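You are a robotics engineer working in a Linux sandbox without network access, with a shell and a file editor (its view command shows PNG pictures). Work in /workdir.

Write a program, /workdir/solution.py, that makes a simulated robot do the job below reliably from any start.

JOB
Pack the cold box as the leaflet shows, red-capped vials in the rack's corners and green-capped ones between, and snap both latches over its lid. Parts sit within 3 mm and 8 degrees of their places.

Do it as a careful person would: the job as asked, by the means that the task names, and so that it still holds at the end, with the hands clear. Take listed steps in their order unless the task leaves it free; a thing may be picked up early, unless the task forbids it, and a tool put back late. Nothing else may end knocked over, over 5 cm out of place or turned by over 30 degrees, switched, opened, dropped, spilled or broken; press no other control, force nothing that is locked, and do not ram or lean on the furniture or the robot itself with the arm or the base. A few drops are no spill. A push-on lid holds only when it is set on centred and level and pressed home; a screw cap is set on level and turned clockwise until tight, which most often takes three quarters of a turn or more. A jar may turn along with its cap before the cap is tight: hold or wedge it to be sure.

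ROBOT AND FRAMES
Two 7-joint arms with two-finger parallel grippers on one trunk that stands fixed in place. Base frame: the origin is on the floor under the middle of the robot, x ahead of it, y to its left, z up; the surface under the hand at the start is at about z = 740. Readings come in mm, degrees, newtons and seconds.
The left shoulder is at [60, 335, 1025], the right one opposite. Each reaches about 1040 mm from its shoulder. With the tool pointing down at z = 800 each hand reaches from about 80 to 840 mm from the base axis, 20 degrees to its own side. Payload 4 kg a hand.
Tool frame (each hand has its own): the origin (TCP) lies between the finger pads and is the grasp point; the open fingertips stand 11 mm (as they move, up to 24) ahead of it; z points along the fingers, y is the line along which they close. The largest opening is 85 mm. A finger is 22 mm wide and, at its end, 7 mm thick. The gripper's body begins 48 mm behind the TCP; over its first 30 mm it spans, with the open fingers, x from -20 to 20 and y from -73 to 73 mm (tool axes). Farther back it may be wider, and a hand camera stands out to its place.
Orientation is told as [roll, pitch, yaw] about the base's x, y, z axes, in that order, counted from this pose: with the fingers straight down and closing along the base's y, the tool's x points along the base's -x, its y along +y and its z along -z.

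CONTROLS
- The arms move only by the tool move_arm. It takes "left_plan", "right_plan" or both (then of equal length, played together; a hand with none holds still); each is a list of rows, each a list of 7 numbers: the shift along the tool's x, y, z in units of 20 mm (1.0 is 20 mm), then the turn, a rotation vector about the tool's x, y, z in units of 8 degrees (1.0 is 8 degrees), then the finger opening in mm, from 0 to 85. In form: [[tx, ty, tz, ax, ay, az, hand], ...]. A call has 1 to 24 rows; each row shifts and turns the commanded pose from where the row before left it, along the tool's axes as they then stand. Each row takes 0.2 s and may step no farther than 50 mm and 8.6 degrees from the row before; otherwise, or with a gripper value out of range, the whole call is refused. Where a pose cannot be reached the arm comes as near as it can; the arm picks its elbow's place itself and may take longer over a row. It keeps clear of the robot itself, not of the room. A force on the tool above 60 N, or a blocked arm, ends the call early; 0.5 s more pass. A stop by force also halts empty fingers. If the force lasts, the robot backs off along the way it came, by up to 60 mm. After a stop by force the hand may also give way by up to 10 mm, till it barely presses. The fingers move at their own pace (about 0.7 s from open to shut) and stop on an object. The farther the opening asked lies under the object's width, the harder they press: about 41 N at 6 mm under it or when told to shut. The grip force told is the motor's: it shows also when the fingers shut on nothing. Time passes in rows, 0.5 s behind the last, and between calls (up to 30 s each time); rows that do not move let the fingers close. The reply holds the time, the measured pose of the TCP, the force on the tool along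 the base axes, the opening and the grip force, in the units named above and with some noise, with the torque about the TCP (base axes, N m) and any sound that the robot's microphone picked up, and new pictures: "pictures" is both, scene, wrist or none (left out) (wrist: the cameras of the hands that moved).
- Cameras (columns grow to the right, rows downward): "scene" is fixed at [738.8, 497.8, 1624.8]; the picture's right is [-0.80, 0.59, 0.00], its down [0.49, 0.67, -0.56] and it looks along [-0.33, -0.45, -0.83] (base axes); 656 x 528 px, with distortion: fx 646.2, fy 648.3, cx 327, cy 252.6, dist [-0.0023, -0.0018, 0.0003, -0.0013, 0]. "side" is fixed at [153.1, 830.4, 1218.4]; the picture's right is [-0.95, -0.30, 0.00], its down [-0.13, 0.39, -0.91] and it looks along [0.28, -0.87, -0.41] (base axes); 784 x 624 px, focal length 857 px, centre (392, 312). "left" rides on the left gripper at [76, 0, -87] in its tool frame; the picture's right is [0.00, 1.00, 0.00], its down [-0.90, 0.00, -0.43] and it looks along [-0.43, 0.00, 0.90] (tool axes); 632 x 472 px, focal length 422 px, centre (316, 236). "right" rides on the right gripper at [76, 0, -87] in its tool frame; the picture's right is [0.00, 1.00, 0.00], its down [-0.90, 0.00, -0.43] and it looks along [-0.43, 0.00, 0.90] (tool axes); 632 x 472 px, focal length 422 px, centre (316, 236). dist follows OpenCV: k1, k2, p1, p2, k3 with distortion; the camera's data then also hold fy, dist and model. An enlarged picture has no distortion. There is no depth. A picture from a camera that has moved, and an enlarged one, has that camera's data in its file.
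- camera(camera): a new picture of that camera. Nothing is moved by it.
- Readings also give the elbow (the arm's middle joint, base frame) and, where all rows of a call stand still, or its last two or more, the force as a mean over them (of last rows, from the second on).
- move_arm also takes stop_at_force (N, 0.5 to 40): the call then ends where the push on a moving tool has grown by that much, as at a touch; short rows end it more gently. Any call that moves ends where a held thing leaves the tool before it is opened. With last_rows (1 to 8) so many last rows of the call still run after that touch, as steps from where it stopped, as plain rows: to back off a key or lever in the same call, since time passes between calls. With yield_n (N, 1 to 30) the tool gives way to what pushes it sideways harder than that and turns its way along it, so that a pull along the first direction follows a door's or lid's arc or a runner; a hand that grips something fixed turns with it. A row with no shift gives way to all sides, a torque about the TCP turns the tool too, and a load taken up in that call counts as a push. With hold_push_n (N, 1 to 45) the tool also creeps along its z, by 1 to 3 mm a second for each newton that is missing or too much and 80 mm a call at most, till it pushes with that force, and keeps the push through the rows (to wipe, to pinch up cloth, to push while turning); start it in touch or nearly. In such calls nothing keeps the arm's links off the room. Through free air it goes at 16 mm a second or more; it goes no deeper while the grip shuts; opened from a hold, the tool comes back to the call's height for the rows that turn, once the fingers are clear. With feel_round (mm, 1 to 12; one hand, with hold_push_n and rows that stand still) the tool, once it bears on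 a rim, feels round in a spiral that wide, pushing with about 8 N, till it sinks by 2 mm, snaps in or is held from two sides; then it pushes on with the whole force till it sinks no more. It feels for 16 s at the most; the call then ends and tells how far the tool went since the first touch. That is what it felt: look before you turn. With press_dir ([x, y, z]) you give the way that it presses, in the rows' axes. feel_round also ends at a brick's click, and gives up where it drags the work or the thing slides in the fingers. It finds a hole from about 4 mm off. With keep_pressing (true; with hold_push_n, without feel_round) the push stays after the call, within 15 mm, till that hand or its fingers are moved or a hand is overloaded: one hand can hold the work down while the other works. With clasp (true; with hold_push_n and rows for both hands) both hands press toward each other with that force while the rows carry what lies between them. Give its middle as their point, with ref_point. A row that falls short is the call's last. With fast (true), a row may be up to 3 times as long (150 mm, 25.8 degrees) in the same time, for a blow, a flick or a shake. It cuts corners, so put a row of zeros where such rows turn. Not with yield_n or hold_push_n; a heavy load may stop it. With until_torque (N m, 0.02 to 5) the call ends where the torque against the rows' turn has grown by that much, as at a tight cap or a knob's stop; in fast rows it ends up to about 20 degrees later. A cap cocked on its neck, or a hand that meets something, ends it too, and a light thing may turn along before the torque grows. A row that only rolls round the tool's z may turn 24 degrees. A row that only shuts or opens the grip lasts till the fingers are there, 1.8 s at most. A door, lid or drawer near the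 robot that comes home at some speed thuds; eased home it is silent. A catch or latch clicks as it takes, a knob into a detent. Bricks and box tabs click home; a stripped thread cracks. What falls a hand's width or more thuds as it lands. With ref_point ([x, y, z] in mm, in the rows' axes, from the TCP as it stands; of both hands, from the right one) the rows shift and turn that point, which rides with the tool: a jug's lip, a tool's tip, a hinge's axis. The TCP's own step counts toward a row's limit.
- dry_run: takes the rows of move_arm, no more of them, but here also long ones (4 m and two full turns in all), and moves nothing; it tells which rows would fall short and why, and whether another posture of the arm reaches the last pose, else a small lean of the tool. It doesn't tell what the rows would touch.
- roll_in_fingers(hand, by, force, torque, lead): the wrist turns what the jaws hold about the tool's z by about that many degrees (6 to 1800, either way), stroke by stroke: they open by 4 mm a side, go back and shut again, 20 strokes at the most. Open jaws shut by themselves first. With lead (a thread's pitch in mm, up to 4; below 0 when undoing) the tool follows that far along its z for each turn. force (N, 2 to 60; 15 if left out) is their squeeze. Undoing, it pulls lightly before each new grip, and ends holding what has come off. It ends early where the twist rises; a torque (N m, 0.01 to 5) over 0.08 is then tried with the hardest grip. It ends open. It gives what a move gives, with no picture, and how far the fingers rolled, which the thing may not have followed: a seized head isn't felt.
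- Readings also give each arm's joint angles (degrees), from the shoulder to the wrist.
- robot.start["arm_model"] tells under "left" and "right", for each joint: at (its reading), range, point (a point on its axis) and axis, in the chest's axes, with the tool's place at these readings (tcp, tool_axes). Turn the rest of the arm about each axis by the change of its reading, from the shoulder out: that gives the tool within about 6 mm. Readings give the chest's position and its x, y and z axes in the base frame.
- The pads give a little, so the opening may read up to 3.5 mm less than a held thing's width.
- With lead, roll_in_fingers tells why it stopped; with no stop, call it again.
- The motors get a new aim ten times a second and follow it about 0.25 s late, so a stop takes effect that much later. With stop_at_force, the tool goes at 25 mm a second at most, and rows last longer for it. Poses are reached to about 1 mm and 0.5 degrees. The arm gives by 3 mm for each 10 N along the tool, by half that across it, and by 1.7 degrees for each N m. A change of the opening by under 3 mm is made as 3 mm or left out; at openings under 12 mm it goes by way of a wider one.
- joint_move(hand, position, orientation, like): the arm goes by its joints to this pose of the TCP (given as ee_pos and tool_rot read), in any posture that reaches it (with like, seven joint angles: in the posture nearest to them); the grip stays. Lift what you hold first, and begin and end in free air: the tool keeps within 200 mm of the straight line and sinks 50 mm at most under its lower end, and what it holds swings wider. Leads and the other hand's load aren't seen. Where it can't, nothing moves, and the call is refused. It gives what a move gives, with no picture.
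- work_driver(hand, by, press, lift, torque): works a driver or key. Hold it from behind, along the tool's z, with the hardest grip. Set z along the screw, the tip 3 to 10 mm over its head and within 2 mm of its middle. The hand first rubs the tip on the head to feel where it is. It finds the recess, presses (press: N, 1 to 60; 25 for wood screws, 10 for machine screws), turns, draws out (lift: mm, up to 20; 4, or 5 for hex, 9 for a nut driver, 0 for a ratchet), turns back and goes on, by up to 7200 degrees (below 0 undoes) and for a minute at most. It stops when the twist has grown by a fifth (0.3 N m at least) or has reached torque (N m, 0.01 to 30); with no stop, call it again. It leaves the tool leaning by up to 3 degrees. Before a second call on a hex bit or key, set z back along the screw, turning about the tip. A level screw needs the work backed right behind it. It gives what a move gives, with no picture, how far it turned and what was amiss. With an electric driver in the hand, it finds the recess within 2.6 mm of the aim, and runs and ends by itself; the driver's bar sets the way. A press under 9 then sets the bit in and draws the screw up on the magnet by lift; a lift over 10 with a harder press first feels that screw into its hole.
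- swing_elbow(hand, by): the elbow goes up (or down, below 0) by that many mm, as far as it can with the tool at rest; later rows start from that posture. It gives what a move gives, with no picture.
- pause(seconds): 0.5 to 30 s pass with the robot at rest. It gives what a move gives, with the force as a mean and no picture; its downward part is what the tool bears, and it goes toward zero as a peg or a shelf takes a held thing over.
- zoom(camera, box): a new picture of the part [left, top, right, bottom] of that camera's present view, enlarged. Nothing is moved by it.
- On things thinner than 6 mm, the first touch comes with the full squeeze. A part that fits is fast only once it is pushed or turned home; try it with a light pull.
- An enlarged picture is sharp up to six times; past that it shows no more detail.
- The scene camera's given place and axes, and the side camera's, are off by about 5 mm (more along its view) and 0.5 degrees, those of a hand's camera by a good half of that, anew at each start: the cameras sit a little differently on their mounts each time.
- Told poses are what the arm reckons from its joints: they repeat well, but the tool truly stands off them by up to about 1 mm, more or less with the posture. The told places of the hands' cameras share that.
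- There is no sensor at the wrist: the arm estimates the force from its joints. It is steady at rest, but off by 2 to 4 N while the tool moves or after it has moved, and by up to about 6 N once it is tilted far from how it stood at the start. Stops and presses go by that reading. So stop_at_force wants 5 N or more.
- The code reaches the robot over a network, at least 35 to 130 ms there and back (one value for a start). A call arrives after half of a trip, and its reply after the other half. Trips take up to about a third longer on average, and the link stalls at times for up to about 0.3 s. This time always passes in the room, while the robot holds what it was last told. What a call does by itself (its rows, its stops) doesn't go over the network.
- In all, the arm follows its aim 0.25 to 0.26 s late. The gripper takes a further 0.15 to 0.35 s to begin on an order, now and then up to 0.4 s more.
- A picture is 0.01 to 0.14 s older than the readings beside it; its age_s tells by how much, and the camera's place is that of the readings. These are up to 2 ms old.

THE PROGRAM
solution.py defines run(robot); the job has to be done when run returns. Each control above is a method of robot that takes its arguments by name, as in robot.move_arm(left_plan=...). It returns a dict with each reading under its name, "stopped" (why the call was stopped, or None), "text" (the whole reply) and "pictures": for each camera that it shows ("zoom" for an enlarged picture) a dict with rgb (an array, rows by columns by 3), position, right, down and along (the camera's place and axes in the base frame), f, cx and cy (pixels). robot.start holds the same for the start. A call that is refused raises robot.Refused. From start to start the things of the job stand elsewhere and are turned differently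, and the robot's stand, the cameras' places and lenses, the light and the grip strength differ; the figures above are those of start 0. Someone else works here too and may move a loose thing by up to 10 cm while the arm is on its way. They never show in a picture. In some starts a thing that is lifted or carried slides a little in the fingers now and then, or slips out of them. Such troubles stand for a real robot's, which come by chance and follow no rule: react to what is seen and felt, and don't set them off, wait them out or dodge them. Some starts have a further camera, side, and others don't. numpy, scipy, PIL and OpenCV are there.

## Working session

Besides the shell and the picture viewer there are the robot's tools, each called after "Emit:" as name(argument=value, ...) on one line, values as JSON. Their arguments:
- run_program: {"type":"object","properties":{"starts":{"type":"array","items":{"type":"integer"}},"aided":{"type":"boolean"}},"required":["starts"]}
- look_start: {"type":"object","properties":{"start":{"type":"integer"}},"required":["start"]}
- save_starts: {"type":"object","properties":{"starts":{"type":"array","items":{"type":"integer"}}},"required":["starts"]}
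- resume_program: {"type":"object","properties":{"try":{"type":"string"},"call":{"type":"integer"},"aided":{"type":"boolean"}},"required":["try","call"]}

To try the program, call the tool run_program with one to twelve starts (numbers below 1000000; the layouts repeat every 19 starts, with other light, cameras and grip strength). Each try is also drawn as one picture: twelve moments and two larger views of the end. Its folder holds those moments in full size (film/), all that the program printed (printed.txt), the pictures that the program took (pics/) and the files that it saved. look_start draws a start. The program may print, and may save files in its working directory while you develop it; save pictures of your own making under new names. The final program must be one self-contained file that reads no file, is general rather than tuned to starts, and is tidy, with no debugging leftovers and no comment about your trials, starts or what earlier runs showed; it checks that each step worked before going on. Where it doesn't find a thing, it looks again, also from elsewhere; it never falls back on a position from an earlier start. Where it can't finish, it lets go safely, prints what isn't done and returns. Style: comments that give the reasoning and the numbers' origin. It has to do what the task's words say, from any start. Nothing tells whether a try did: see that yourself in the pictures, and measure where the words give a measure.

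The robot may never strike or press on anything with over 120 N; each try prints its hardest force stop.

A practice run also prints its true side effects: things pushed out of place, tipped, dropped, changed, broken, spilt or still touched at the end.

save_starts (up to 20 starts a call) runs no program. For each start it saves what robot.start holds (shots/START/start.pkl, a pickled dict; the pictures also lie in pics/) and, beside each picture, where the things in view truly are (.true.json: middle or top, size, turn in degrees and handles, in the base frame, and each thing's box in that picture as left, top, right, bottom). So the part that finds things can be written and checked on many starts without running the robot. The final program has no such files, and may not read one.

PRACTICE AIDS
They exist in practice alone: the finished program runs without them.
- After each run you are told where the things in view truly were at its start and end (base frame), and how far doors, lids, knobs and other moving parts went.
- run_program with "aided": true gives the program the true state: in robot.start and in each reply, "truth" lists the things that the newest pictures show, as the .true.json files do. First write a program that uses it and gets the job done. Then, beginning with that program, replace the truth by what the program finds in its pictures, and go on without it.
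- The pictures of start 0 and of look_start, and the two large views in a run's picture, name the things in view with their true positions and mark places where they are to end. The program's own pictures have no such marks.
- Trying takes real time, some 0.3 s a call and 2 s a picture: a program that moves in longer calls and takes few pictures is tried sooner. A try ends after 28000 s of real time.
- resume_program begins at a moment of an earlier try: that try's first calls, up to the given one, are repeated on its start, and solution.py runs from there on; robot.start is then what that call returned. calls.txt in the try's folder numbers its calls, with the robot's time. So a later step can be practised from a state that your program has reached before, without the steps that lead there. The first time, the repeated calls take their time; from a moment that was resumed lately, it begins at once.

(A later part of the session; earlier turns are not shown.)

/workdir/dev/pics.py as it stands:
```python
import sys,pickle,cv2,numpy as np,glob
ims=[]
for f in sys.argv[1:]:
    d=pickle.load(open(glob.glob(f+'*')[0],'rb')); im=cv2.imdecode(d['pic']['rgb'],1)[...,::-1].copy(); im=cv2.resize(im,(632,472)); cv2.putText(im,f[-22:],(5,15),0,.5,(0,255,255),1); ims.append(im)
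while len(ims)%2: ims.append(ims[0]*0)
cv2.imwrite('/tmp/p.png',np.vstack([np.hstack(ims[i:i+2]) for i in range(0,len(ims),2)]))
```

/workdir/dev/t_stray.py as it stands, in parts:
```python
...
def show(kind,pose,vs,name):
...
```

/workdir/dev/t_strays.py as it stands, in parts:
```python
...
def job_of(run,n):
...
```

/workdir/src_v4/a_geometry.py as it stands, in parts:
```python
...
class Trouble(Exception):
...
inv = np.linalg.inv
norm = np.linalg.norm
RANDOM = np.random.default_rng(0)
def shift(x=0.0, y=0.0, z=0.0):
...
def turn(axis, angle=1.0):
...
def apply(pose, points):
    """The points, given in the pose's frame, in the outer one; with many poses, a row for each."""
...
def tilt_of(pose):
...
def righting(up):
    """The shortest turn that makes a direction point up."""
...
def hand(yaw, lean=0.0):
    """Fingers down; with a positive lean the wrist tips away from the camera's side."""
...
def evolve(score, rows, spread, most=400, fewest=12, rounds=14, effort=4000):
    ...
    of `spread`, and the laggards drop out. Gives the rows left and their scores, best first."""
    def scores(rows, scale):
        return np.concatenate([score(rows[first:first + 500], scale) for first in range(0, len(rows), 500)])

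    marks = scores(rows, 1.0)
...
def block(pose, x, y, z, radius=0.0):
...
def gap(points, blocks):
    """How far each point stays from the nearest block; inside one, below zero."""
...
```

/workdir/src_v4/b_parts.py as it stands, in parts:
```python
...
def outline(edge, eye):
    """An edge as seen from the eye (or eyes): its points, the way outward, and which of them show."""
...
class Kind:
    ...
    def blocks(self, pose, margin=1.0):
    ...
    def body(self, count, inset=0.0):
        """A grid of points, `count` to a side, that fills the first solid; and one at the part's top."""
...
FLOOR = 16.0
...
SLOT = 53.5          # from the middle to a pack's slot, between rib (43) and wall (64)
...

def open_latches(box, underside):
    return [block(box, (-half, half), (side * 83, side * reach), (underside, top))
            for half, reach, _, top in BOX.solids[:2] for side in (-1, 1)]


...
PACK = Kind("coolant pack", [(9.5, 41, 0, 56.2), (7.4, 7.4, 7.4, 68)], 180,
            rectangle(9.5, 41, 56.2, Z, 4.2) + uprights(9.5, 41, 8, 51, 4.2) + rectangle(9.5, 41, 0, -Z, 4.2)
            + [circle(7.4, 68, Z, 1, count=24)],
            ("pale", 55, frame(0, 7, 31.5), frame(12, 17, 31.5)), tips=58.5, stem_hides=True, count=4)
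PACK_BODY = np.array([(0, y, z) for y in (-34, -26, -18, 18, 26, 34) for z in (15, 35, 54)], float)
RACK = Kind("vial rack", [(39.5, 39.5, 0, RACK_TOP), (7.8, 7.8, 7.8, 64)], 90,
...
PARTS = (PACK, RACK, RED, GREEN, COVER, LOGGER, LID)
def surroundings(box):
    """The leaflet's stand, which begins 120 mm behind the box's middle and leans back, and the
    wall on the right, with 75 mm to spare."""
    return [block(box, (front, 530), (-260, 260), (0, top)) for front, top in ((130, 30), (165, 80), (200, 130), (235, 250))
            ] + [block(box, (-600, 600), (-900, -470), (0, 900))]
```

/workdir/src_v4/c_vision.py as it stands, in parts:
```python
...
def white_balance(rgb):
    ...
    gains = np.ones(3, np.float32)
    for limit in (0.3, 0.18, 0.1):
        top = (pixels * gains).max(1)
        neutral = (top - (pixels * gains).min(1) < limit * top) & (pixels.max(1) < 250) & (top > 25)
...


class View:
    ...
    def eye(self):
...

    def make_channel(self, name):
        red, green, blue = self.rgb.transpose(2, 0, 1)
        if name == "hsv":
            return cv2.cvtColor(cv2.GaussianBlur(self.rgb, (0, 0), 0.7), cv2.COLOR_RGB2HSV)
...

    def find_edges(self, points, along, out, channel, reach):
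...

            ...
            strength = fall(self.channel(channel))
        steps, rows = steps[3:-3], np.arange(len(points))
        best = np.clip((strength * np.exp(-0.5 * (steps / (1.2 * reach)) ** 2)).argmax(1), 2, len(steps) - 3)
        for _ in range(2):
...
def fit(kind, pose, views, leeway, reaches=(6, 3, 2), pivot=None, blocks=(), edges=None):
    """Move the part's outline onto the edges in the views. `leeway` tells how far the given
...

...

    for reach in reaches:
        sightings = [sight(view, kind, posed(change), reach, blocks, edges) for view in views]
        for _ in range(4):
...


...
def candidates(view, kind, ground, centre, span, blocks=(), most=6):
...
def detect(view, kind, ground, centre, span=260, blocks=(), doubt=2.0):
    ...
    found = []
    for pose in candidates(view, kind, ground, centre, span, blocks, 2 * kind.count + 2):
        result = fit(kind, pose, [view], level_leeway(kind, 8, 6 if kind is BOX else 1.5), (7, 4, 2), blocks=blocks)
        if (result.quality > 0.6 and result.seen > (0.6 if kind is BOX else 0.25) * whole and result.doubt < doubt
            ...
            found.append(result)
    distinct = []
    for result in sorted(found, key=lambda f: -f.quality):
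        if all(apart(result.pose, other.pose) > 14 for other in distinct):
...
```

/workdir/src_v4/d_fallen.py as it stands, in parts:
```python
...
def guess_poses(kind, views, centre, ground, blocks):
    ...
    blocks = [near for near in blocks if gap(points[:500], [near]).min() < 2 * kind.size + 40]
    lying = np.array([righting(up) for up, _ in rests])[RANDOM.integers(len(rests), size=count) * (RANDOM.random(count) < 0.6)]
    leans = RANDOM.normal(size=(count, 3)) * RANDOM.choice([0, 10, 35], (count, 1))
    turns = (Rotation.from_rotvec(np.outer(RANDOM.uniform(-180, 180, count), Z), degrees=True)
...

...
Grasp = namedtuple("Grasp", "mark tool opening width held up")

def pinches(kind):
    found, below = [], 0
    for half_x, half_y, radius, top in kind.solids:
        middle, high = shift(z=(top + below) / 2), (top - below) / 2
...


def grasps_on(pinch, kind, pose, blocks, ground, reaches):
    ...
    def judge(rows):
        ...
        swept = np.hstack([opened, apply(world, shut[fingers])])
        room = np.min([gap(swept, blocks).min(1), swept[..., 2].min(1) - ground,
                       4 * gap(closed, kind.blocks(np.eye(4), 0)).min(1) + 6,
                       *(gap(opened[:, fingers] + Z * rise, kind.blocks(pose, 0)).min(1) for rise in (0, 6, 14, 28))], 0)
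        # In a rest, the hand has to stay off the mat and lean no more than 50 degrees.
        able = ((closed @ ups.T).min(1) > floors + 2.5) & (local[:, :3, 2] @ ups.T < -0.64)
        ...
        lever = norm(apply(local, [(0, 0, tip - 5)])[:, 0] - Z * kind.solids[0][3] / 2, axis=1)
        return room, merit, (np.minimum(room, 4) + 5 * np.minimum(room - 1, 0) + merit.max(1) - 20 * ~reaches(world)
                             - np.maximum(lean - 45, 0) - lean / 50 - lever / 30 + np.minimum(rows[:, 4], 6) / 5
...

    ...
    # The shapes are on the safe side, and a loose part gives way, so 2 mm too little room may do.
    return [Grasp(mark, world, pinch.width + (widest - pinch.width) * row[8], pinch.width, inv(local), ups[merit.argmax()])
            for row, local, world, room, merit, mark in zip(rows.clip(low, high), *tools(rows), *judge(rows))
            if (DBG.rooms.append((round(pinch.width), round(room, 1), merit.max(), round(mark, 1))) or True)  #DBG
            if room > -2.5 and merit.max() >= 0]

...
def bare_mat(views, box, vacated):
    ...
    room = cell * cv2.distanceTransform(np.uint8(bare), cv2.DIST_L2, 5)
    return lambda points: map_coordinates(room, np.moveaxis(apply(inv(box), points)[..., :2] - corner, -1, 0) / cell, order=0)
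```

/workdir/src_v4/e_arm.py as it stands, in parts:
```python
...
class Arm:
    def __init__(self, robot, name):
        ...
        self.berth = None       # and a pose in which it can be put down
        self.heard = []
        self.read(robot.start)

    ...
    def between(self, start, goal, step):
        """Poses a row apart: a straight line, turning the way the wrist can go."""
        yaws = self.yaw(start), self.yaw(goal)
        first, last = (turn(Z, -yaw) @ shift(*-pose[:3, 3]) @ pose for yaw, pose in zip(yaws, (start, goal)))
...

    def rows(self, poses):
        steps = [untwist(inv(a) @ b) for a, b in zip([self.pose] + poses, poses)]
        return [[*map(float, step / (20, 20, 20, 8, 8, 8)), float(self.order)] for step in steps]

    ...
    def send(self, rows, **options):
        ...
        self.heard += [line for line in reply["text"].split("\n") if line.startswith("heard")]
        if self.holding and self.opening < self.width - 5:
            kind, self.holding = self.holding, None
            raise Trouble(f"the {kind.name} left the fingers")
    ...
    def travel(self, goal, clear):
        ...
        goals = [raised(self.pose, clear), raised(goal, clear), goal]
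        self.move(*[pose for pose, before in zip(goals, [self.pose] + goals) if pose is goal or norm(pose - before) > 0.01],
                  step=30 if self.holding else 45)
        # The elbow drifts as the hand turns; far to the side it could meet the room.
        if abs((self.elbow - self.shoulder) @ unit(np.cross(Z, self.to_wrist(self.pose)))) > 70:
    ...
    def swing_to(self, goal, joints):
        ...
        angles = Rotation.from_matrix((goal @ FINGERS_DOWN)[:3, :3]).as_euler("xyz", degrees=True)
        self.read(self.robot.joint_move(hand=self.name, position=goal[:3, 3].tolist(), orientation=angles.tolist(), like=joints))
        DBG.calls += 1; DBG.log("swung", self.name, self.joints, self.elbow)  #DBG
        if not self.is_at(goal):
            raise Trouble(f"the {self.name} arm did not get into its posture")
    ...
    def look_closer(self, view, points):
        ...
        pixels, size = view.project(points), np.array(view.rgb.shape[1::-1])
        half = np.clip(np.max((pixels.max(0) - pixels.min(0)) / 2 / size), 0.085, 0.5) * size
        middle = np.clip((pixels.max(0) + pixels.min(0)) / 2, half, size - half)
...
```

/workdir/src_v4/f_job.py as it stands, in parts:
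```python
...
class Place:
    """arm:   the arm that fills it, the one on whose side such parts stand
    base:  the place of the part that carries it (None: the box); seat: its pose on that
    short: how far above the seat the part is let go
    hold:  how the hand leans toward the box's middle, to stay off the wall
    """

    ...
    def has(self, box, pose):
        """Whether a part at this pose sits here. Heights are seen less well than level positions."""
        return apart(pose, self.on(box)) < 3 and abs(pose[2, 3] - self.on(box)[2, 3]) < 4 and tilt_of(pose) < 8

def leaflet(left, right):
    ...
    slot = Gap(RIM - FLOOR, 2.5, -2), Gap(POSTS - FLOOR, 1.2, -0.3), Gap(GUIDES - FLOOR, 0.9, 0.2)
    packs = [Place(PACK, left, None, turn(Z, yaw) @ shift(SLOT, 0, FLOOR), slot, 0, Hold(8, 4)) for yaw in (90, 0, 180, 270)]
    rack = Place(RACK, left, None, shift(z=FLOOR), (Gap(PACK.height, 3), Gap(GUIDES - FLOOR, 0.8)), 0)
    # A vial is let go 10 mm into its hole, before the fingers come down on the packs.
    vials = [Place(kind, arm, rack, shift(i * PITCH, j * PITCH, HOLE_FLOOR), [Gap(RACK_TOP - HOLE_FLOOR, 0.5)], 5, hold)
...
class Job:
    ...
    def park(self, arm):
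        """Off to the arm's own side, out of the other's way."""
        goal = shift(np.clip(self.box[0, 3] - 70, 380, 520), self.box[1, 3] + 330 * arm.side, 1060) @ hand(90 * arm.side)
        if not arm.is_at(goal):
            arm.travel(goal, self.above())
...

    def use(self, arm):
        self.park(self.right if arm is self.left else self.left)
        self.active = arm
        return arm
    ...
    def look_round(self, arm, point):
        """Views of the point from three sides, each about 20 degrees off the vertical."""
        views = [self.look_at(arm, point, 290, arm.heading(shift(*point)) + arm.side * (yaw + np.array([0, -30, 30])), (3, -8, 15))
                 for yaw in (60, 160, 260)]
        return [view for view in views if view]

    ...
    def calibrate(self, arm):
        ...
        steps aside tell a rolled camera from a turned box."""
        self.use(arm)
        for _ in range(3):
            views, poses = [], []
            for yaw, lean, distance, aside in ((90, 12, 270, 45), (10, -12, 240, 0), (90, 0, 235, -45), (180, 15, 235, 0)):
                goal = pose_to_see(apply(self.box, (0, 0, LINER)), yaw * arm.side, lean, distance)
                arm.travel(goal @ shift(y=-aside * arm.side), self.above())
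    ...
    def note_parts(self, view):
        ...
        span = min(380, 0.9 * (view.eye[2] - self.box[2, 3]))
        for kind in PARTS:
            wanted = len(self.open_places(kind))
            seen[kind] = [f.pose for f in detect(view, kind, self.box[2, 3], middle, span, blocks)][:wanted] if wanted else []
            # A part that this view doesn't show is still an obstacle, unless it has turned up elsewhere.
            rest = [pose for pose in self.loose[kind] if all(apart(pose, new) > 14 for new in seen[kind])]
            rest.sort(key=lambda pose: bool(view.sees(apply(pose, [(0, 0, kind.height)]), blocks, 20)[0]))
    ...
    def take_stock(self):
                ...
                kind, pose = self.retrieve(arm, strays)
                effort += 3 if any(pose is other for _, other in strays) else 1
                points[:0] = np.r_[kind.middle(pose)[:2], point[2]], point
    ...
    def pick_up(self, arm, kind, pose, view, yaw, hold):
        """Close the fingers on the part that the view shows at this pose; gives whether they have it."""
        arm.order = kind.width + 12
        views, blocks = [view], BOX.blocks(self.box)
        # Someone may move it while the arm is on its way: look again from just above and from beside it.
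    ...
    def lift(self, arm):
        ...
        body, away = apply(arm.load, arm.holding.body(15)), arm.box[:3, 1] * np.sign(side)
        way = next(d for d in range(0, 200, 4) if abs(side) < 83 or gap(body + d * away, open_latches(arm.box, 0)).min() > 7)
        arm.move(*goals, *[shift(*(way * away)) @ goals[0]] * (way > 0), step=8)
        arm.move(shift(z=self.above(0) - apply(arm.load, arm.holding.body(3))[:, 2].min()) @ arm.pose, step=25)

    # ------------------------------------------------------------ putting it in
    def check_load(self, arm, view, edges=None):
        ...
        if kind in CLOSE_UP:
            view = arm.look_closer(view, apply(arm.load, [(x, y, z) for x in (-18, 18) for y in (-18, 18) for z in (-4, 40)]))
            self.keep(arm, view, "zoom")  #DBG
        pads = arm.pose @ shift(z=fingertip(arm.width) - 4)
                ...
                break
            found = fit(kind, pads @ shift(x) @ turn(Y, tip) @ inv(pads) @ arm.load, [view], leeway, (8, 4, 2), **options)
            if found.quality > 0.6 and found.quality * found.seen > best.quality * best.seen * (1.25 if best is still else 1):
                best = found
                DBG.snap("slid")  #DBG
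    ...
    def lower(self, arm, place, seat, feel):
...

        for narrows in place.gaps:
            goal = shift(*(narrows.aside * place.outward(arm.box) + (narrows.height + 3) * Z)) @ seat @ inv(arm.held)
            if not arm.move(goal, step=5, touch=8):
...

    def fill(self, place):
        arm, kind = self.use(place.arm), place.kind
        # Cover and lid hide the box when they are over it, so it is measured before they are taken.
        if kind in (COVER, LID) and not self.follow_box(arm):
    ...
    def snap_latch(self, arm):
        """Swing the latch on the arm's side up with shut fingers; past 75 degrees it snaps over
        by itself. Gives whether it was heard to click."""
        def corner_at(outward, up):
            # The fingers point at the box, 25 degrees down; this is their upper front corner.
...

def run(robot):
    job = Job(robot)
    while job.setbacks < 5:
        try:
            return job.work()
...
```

```bash
cd /workdir; cat > /tmp/ed.py <<'E'
def edit(path, pairs):
    s=open(path).read()
    for old,new in pairs:
        assert s.count(old)==1,(path,old,s.count(old))
        s=s.replace(old,new)
    open(path,'w').write(s)
E
python3 - <<'E'
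exec(open('/tmp/ed.py').read())
edit('src/a_geometry.py',[
('''    def scores(rows, scale):
        return np.concatenate''','''    def scores(rows, scale):
        # In batches, to keep the memory small.
        return np.concatenate'''),
])
edit('src/b_parts.py',[
('''    """The leaflet's stand, which begins 120 mm behind the box's middle and leans back, and the
    wall on the right, with 75 mm to spare."""
    return [block(box, (front, 530), (-260, 260), (0, top)) for front, top in ((130, 30), (165, 80), (200, 130), (235, 250))
            ] + [block(box, (-600, 600), (-900, -470), (0, 900))]
''','''    """What the hands keep out of: the leaflet's stand, which leans back behind the box, and the
    wall on the right, with 75 mm to spare."""
    steps = (130, 30), (165, 80), (200, 130), (235, 250)
    stand = [block(box, (front, 530), (-260, 260), (0, top)) for front, top in steps]
    return stand + [block(box, (-600, 600), (-900, -470), (0, 900))]
'''),
('''def open_latches(box, underside):
''','''def open_latches(box, underside):
    """Blocks for both latches as they hang open, from the height `underside` up."""
'''),
('''PACK_BODY = np''','''# Points inside a pack and clear of its cap, at which its colour has to show.
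PACK_BODY = np'''),
])
edit('src/c_vision.py',[
('''    for limit in (0.3, 0.18, 0.1):
''','''    # The colour cast is not known at first, so what counts as neutral is narrowed in steps.
    for limit in (0.3, 0.18, 0.1):
'''),
('''    def make_channel(self, name):
''','''    def make_channel(self, name):
        """A picture in which the named colour stands out."""
'''),
('''        steps, rows = steps[3:-3], np.arange(len(points))
''','''        # Take the strongest edge, favouring near ones; climb to its peak, and refine that by a parabola.
        steps, rows = steps[3:-3], np.arange(len(points))
'''),
('''    for reach in reaches:
        sightings = [sight''','''    # Gauss-Newton in units of the leeway; an edge counts less the farther it lies off the outline.
    for reach in reaches:
        sightings = [sight'''),
('''    for pose in candidates(view, kind, ground, centre, span, blocks, 2 * kind.count + 2):
''','''    # A quarter of a part's outline may do, as others stand before it. Of the box, most has to show.
    for pose in candidates(view, kind, ground, centre, span, blocks, 2 * kind.count + 2):
'''),
('''    distinct = []
''','''    # No two parts can stand nearer than a vial's width.
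    distinct = []
'''),
])
edit('src/d_fallen.py',[
('''    lying = np.array([righting(up) for up, _ in rests])[RANDOM.integers(len(rests), size=count) * (RANDOM.random(count) < 0.6)]
    leans''','''    # A row starts upright or in another rest, leaning not at all, a little or much.
    choices = RANDOM.integers(len(rests), size=count) * (RANDOM.random(count) < 0.6)
    lying = np.array([righting(up) for up, _ in rests])[choices]
    leans'''),
('''def pinches(kind):
''','''def pinches(kind):
    """The pairs of faces by which the fingers, which open to 85 mm, can hold the part."""
'''),
('''        room = np.min([gap(swept, blocks).min(1), swept[..., 2].min(1) - ground,
                       4 * gap(closed, kind.blocks(np.eye(4), 0)).min(1) + 6,
                       *(gap(opened[:, fingers] + Z * rise, kind.blocks(pose, 0)).min(1) for rise in (0, 6, 14, 28))], 0)
''','''        # The open fingers have to pass the part on their way down; shut, they may press 1.5 mm into it.
        passing = [gap(opened[:, fingers] + Z * rise, kind.blocks(pose, 0)).min(1) for rise in (0, 6, 14, 28)]
        room = np.min([gap(swept, blocks).min(1), swept[..., 2].min(1) - ground,
                       4 * gap(closed, kind.blocks(np.eye(4), 0)).min(1) + 6, *passing], 0)
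'''),
('''        return room, merit, (np.minimum(room, 4)''','''        # Room and merit decide; then come a small lean, a short lever, depth and a plain approach.
        return room, merit, (np.minimum(room, 4)'''),
('''    return [Grasp(mark, world, pinch.width + (widest - pinch.width) * row[8], pinch.width, inv(local), ups[merit.argmax()])
''','''    return [Grasp(mark, world, pinch.width + (widest - pinch.width) * row[8], pinch.width,
                  inv(local), ups[merit.argmax()])
'''),
('''    return lambda points: map_coordinates(room, np.moveaxis(apply(inv(box), points)[..., :2] - corner, -1, 0) / cell, order=0)
''','''
    def room_at(points):
        cells = (apply(inv(box), points)[..., :2] - corner) / cell
        return map_coordinates(room, np.moveaxis(cells, -1, 0), order=0)

    return room_at
'''),
])
edit('src/e_arm.py',[
('''        self.heard = []
''','''        self.heard = []         # what the microphone has picked up
'''),
('''        """Poses a row apart: a straight line, turning the way the wrist can go."""
''','''        """Poses a row apart: a straight line, turning the way the wrist can go (a row's limit is 8.6)."""
'''),
('''    def rows(self, poses):
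''','''    def rows(self, poses):
        """The plan that leads through the poses, in the robot's units of 20 mm and 8 degrees."""
'''),
('''        if self.holding and self.opening < self.width - 5:
''','''        # The pads give by up to 3.5 mm; fingers that are shut farther than that are empty.
        if self.holding and self.opening < self.width - 5:
'''),
('''        self.move(*[pose for pose, before in zip(goals, [self.pose] + goals) if pose is goal or norm(pose - before) > 0.01],
                  step=30 if self.holding else 45)
''','''        goals = [pose for pose, last in zip(goals, [self.pose] + goals) if pose is goal or norm(pose - last) > 0.01]
        self.move(*goals, step=30 if self.holding else 45)
'''),
('''        self.read(self.robot.joint_move(hand=self.name, position=goal[:3, 3].tolist(), orientation=angles.tolist(), like=joints))
''','''        self.read(self.robot.joint_move(hand=self.name, position=goal[:3, 3].tolist(),
                                        orientation=angles.tolist(), like=joints))
'''),
('''        half = np.clip(np.max(''','''        # No less than a sixth of the picture, since more enlargement shows no more.
        half = np.clip(np.max('''),
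])
edit('src/f_job.py',[
('''    packs = [Place(PACK, left, None, turn(Z, yaw) @ shift(SLOT, 0, FLOOR), slot, 0, Hold(8, 4)) for yaw in (90, 0, 180, 270)]
''','''    packs = [Place(PACK, left, None, turn(Z, yaw) @ shift(SLOT, 0, FLOOR), slot, 0, Hold(8, 4))
             for yaw in (90, 0, 180, 270)]
'''),
('''    base:  the place of the part that carries it (None: the box); seat: its pose on that
''','''    base:  the place of the part that carries it (None: the box)
    seat:  its pose on that
    gaps:  where its way down narrows, from the top
'''),
('''        """Whether a part at this pose sits here. Heights are seen less well than level positions."""
''','''        """Whether a part at this pose sits here, by the job's 3 mm and 8 degrees. Heights are
        seen less well than level positions."""
'''),
('''        goal = shift(np.clip(self.box[0, 3] - 70, 380, 520), self.box[1, 3] + 330 * arm.side, 1060) @ hand(90 * arm.side)
''','''        x, y = np.clip(self.box[0, 3] - 70, 380, 520), self.box[1, 3] + 330 * arm.side
        goal = shift(x, y, 1060) @ hand(90 * arm.side)
'''),
('''    def use(self, arm):
''','''    def use(self, arm):
        """Only one arm works at a time; the other is parked."""
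'''),
('''        views = [self.look_at(arm, point, 290, arm.heading(shift(*point)) + arm.side * (yaw + np.array([0, -30, 30])), (3, -8, 15))
                 for yaw in (60, 160, 260)]
''','''        yaws = arm.heading(shift(*point)) + arm.side * np.add.outer([60, 160, 260], [0, -30, 30])
        views = [self.look_at(arm, point, 290, choice, (3, -8, 15)) for choice in yaws]
'''),
('''        self.use(arm)
        for _ in range(3):
            views, poses = [], []
            for yaw, lean, distance, aside in ((90, 12, 270, 45), (10, -12, 240, 0), (90, 0, 235, -45), (180, 15, 235, 0)):
''','''        stations = (90, 12, 270, 45), (10, -12, 240, 0), (90, 0, 235, -45), (180, 15, 235, 0)
        self.use(arm)
        for _ in range(3):
            views, poses = [], []
            for yaw, lean, distance, aside in stations:
'''),
('''        for kind in PARTS:
            wanted = len(self.open_places(kind))
            seen[kind] = [f.pose for f in detect(view, kind, self.box[2, 3], middle, span, blocks)][:wanted] if wanted else []
''','''        for kind in PARTS:
            wanted = len(self.open_places(kind))
            found = detect(view, kind, self.box[2, 3], middle, span, blocks) if wanted else []
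            seen[kind] = [each.pose for each in found[:wanted]]
'''),
('''                effort += 3 if any(''','''                # A part may need two regrasps; a try that moved nothing uses the budget up faster.
                effort += 3 if any('''),
('''        arm.order = kind.width + 12
''','''        arm.order = kind.width + 12     # 6 mm to spare on each side
'''),
('''        way = next(d for d in range(0, 200, 4) if abs(side) < 83 or gap(body + d * away, open_latches(arm.box, 0)).min() > 7)
        arm.move(*goals, *[shift(*(way * away)) @ goals[0]] * (way > 0), step=8)
        arm.move(shift(z=self.above(0) - apply(arm.load, arm.holding.body(3))[:, 2].min()) @ arm.pose, step=25)
''','''        latches = open_latches(arm.box, 0)
        way = next(way for way in range(0, 200, 4) if abs(side) < 83 or gap(body + way * away, latches).min() > 7)
        if way:
            goals.append(shift(*(way * away)) @ goals[0])
        arm.move(*goals, step=8)
        arm.move(shift(z=self.above(0) - apply(arm.load, arm.holding.body(3))[:, 2].min()) @ arm.pose, step=25)
'''),
('''            view = arm.look_closer(view, apply(arm.load, [(x, y, z) for x in (-18, 18) for y in (-18, 18) for z in (-4, 40)]))
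''','''            corners = [(x, y, z) for x in (-18, 18) for y in (-18, 18) for z in (-4, 40)]
            view = arm.look_closer(view, apply(arm.load, corners))
'''),
('''            found = fit(kind, pads @ shift(x) @ turn(Y, tip) @ inv(pads) @ arm.load, [view], leeway, (8, 4, 2), **options)
            if found.quality > 0.6 and found.quality * found.seen > best.quality * best.seen * (1.25 if best is still else 1):
''','''            slid = pads @ shift(x) @ turn(Y, tip) @ inv(pads) @ arm.load
            found = fit(kind, slid, [view], leeway, (8, 4, 2), **options)
            to_beat = best.quality * best.seen * (1.25 if best is still else 1)
            if found.quality > 0.6 and found.quality * found.seen > to_beat:
'''),
('''        for narrows in place.gaps:
''','''        # The force reading is off by up to 4 N while the arm moves, so 7 or 8 N is a touch.
        for narrows in place.gaps:
'''),
('''    def fill(self, place):
''','''    def fill(self, place):
        """One step of the leaflet: take the part, put it in, and see that it sits."""
'''),
('''        by itself. Gives whether it was heard to click."""
''','''        by itself. It counts as shut once it was heard to click."""
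'''),
('''def run(robot):
    job = Job(robot)
''','''def run(robot):
    """Work until the job is done, or until five setbacks in a row show that it can't be."""
    job = Job(robot)
'''),
])
E
python3 build.py final; awk 'length>120 {print FNR": "length}' solution.py; python3 /tmp/unused.py; python3 build.py; wc -l solution.py
```

```text
unused def run
1805 solution.py
```

```bash
cd /workdir; cat > /tmp/t.py <<'E'
exec(open('/workdir/dev/t_strays.py').read().split("if __name__=='__main__':\n  for")[0])
job,arm,vs,d=job_of('022_start2',58)
st=job.find_strays(arm,vs,np.array(d['point'])); kind,pose=st[0]; job.strays=[]
ok=lambda tools: np.ones(len(tools),bool)
for dy in (8,16):
  for k in (3,2,0):
    for i,p in enumerate(job.places[:4]): p.filled=i<k
    t0=time.time()
    gs=plan_grasps(kind,shift(y=dy)@pose,job.obstacles(arm,but=pose),arm.box[2,3],ok)
    print(dy,k,[(g.width,round(180-tilt_of(g.tool)),round(g.opening)) for g in gs[:3]],round(time.time()-t0))
E
cd /tmp/w; OMP_NUM_THREADS=1 python3 /tmp/t.py; cd /workdir;  grep -E "down \[|closed" runs/024_start35/log.txt | sed -n '6,16p' | cut -c1-120; python3 dev/pics.py $(ls runs/024_start35/*stray.pkl | head -2) $(ls runs/024_start35/*aside.pkl | head -2)
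```

```text
fallen coolant pack q0.89/268/t90 q0.87/257/t92 q0.88/251/t90 q0.88/248/t91
STRAY coolant pack x [ 1.8  -6.91 25.62] 90
grasps 5 w15 r0.3 m0 -5.6| w15 r0.2 m0 -6.2| w15 r0.0 m0 -7.5| w15 r-1.3 m0 -15.8| w15 r-2.5 m0 -22.8|
8 3 [(14.8, 4, 20), (14.8, 3, 21), (14.8, 8, 18)] 38
grasps 6 w15 r0.4 m0 -4.8| w15 r0.1 m0 -7.8| w15 r-0.2 m0 -8.3| w15 r-1.2 m0 -14.1| w15 r-1.0 m0 -15.3|
8 2 [(14.8, 7, 19), (14.8, 10, 18), (14.8, 9, 18)] 34
grasps 6 w15 r0.4 m0 -4.3| w15 r-0.1 m0 -6.9| w15 r0.2 m0 -7.5| w15 r0.0 m0 -8.1| w15 r-0.0 m0 -8.2|
8 0 [(14.8, 1, 18), (14.8, 4, 18), (14.8, 14, 18)] 33
grasps 6 w15 r0.1 m0 -6.0| w15 r0.2 m0 -6.2| w15 r-0.1 m0 -7.0| w15 r-0.0 m0 -7.8| w15 r-0.5 m0 -10.4|
16 3 [(14.8, 1, 18), (14.8, 2, 20), (14.8, 2, 18)] 37
grasps 6 w15 r0.1 m0 -5.7| w15 r-0.3 m0 -9.8| w15 r-0.3 m0 -10.8| w15 r-0.4 m0 -12.0| w15 r-0.9 m0 -15.1|
16 2 [(14.8, 1, 19), (14.8, 2, 24), (14.8, 8, 18)] 33
grasps 6 w15 r-0.2 m0 -7.0| w15 r-0.0 m0 -7.0| w15 r0.1 m0 -7.5| w15 r-0.2 m0 -8.1| w15 r-0.3 m0 -9.2|
16 0 [(14.8, 5, 18), (14.8, 3, 18), (14.8, 3, 18)] 29
[161 278s] closed 14.8 15.0 [ 1.4 -0.4  0. ]
[188 356s] down [ -2.8   6.1 -26.8  -0.1  -0.    0.3] [ 0.5 -0.9 -1.2]
[204 415s] down [  0.3  -7.1 -16.5   0.   -0.   -0.1] [-0.1 -1.8  1. ]
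[221 475s] down [  1.8   4.2 -12.6   0.4   0.2  -0.1] [-1.5 -1.9  0.3]
[240 535s] down [  0.6   8.5 -16.7   0.3  -0.2  -0. ] [-1.  -4.3  2.7]
[261 598s] down [  0.2   7.9 -18.3   0.2   0.3   0.6] [-1.6 -2.1 -0.1]
[274 656s] down [ -0.  -11.1 -24.2  -0.    0.    0.1] [-0.5 -2.4 -2.5]
[284 669s] closed 14.8 15.0 [-0.6 -0.2  0.4]
[311 704s] closed 14.8 15.0 [1.9 0.2 0.4]
[333 733s] closed 14.8 15.0 [ 2.7 -1.4  0.2]
[370 826s] set down [ 0.6 -0.2 -1.   0.2 -0.3  0.4] [ 2.5 -1.4  1.5]
```

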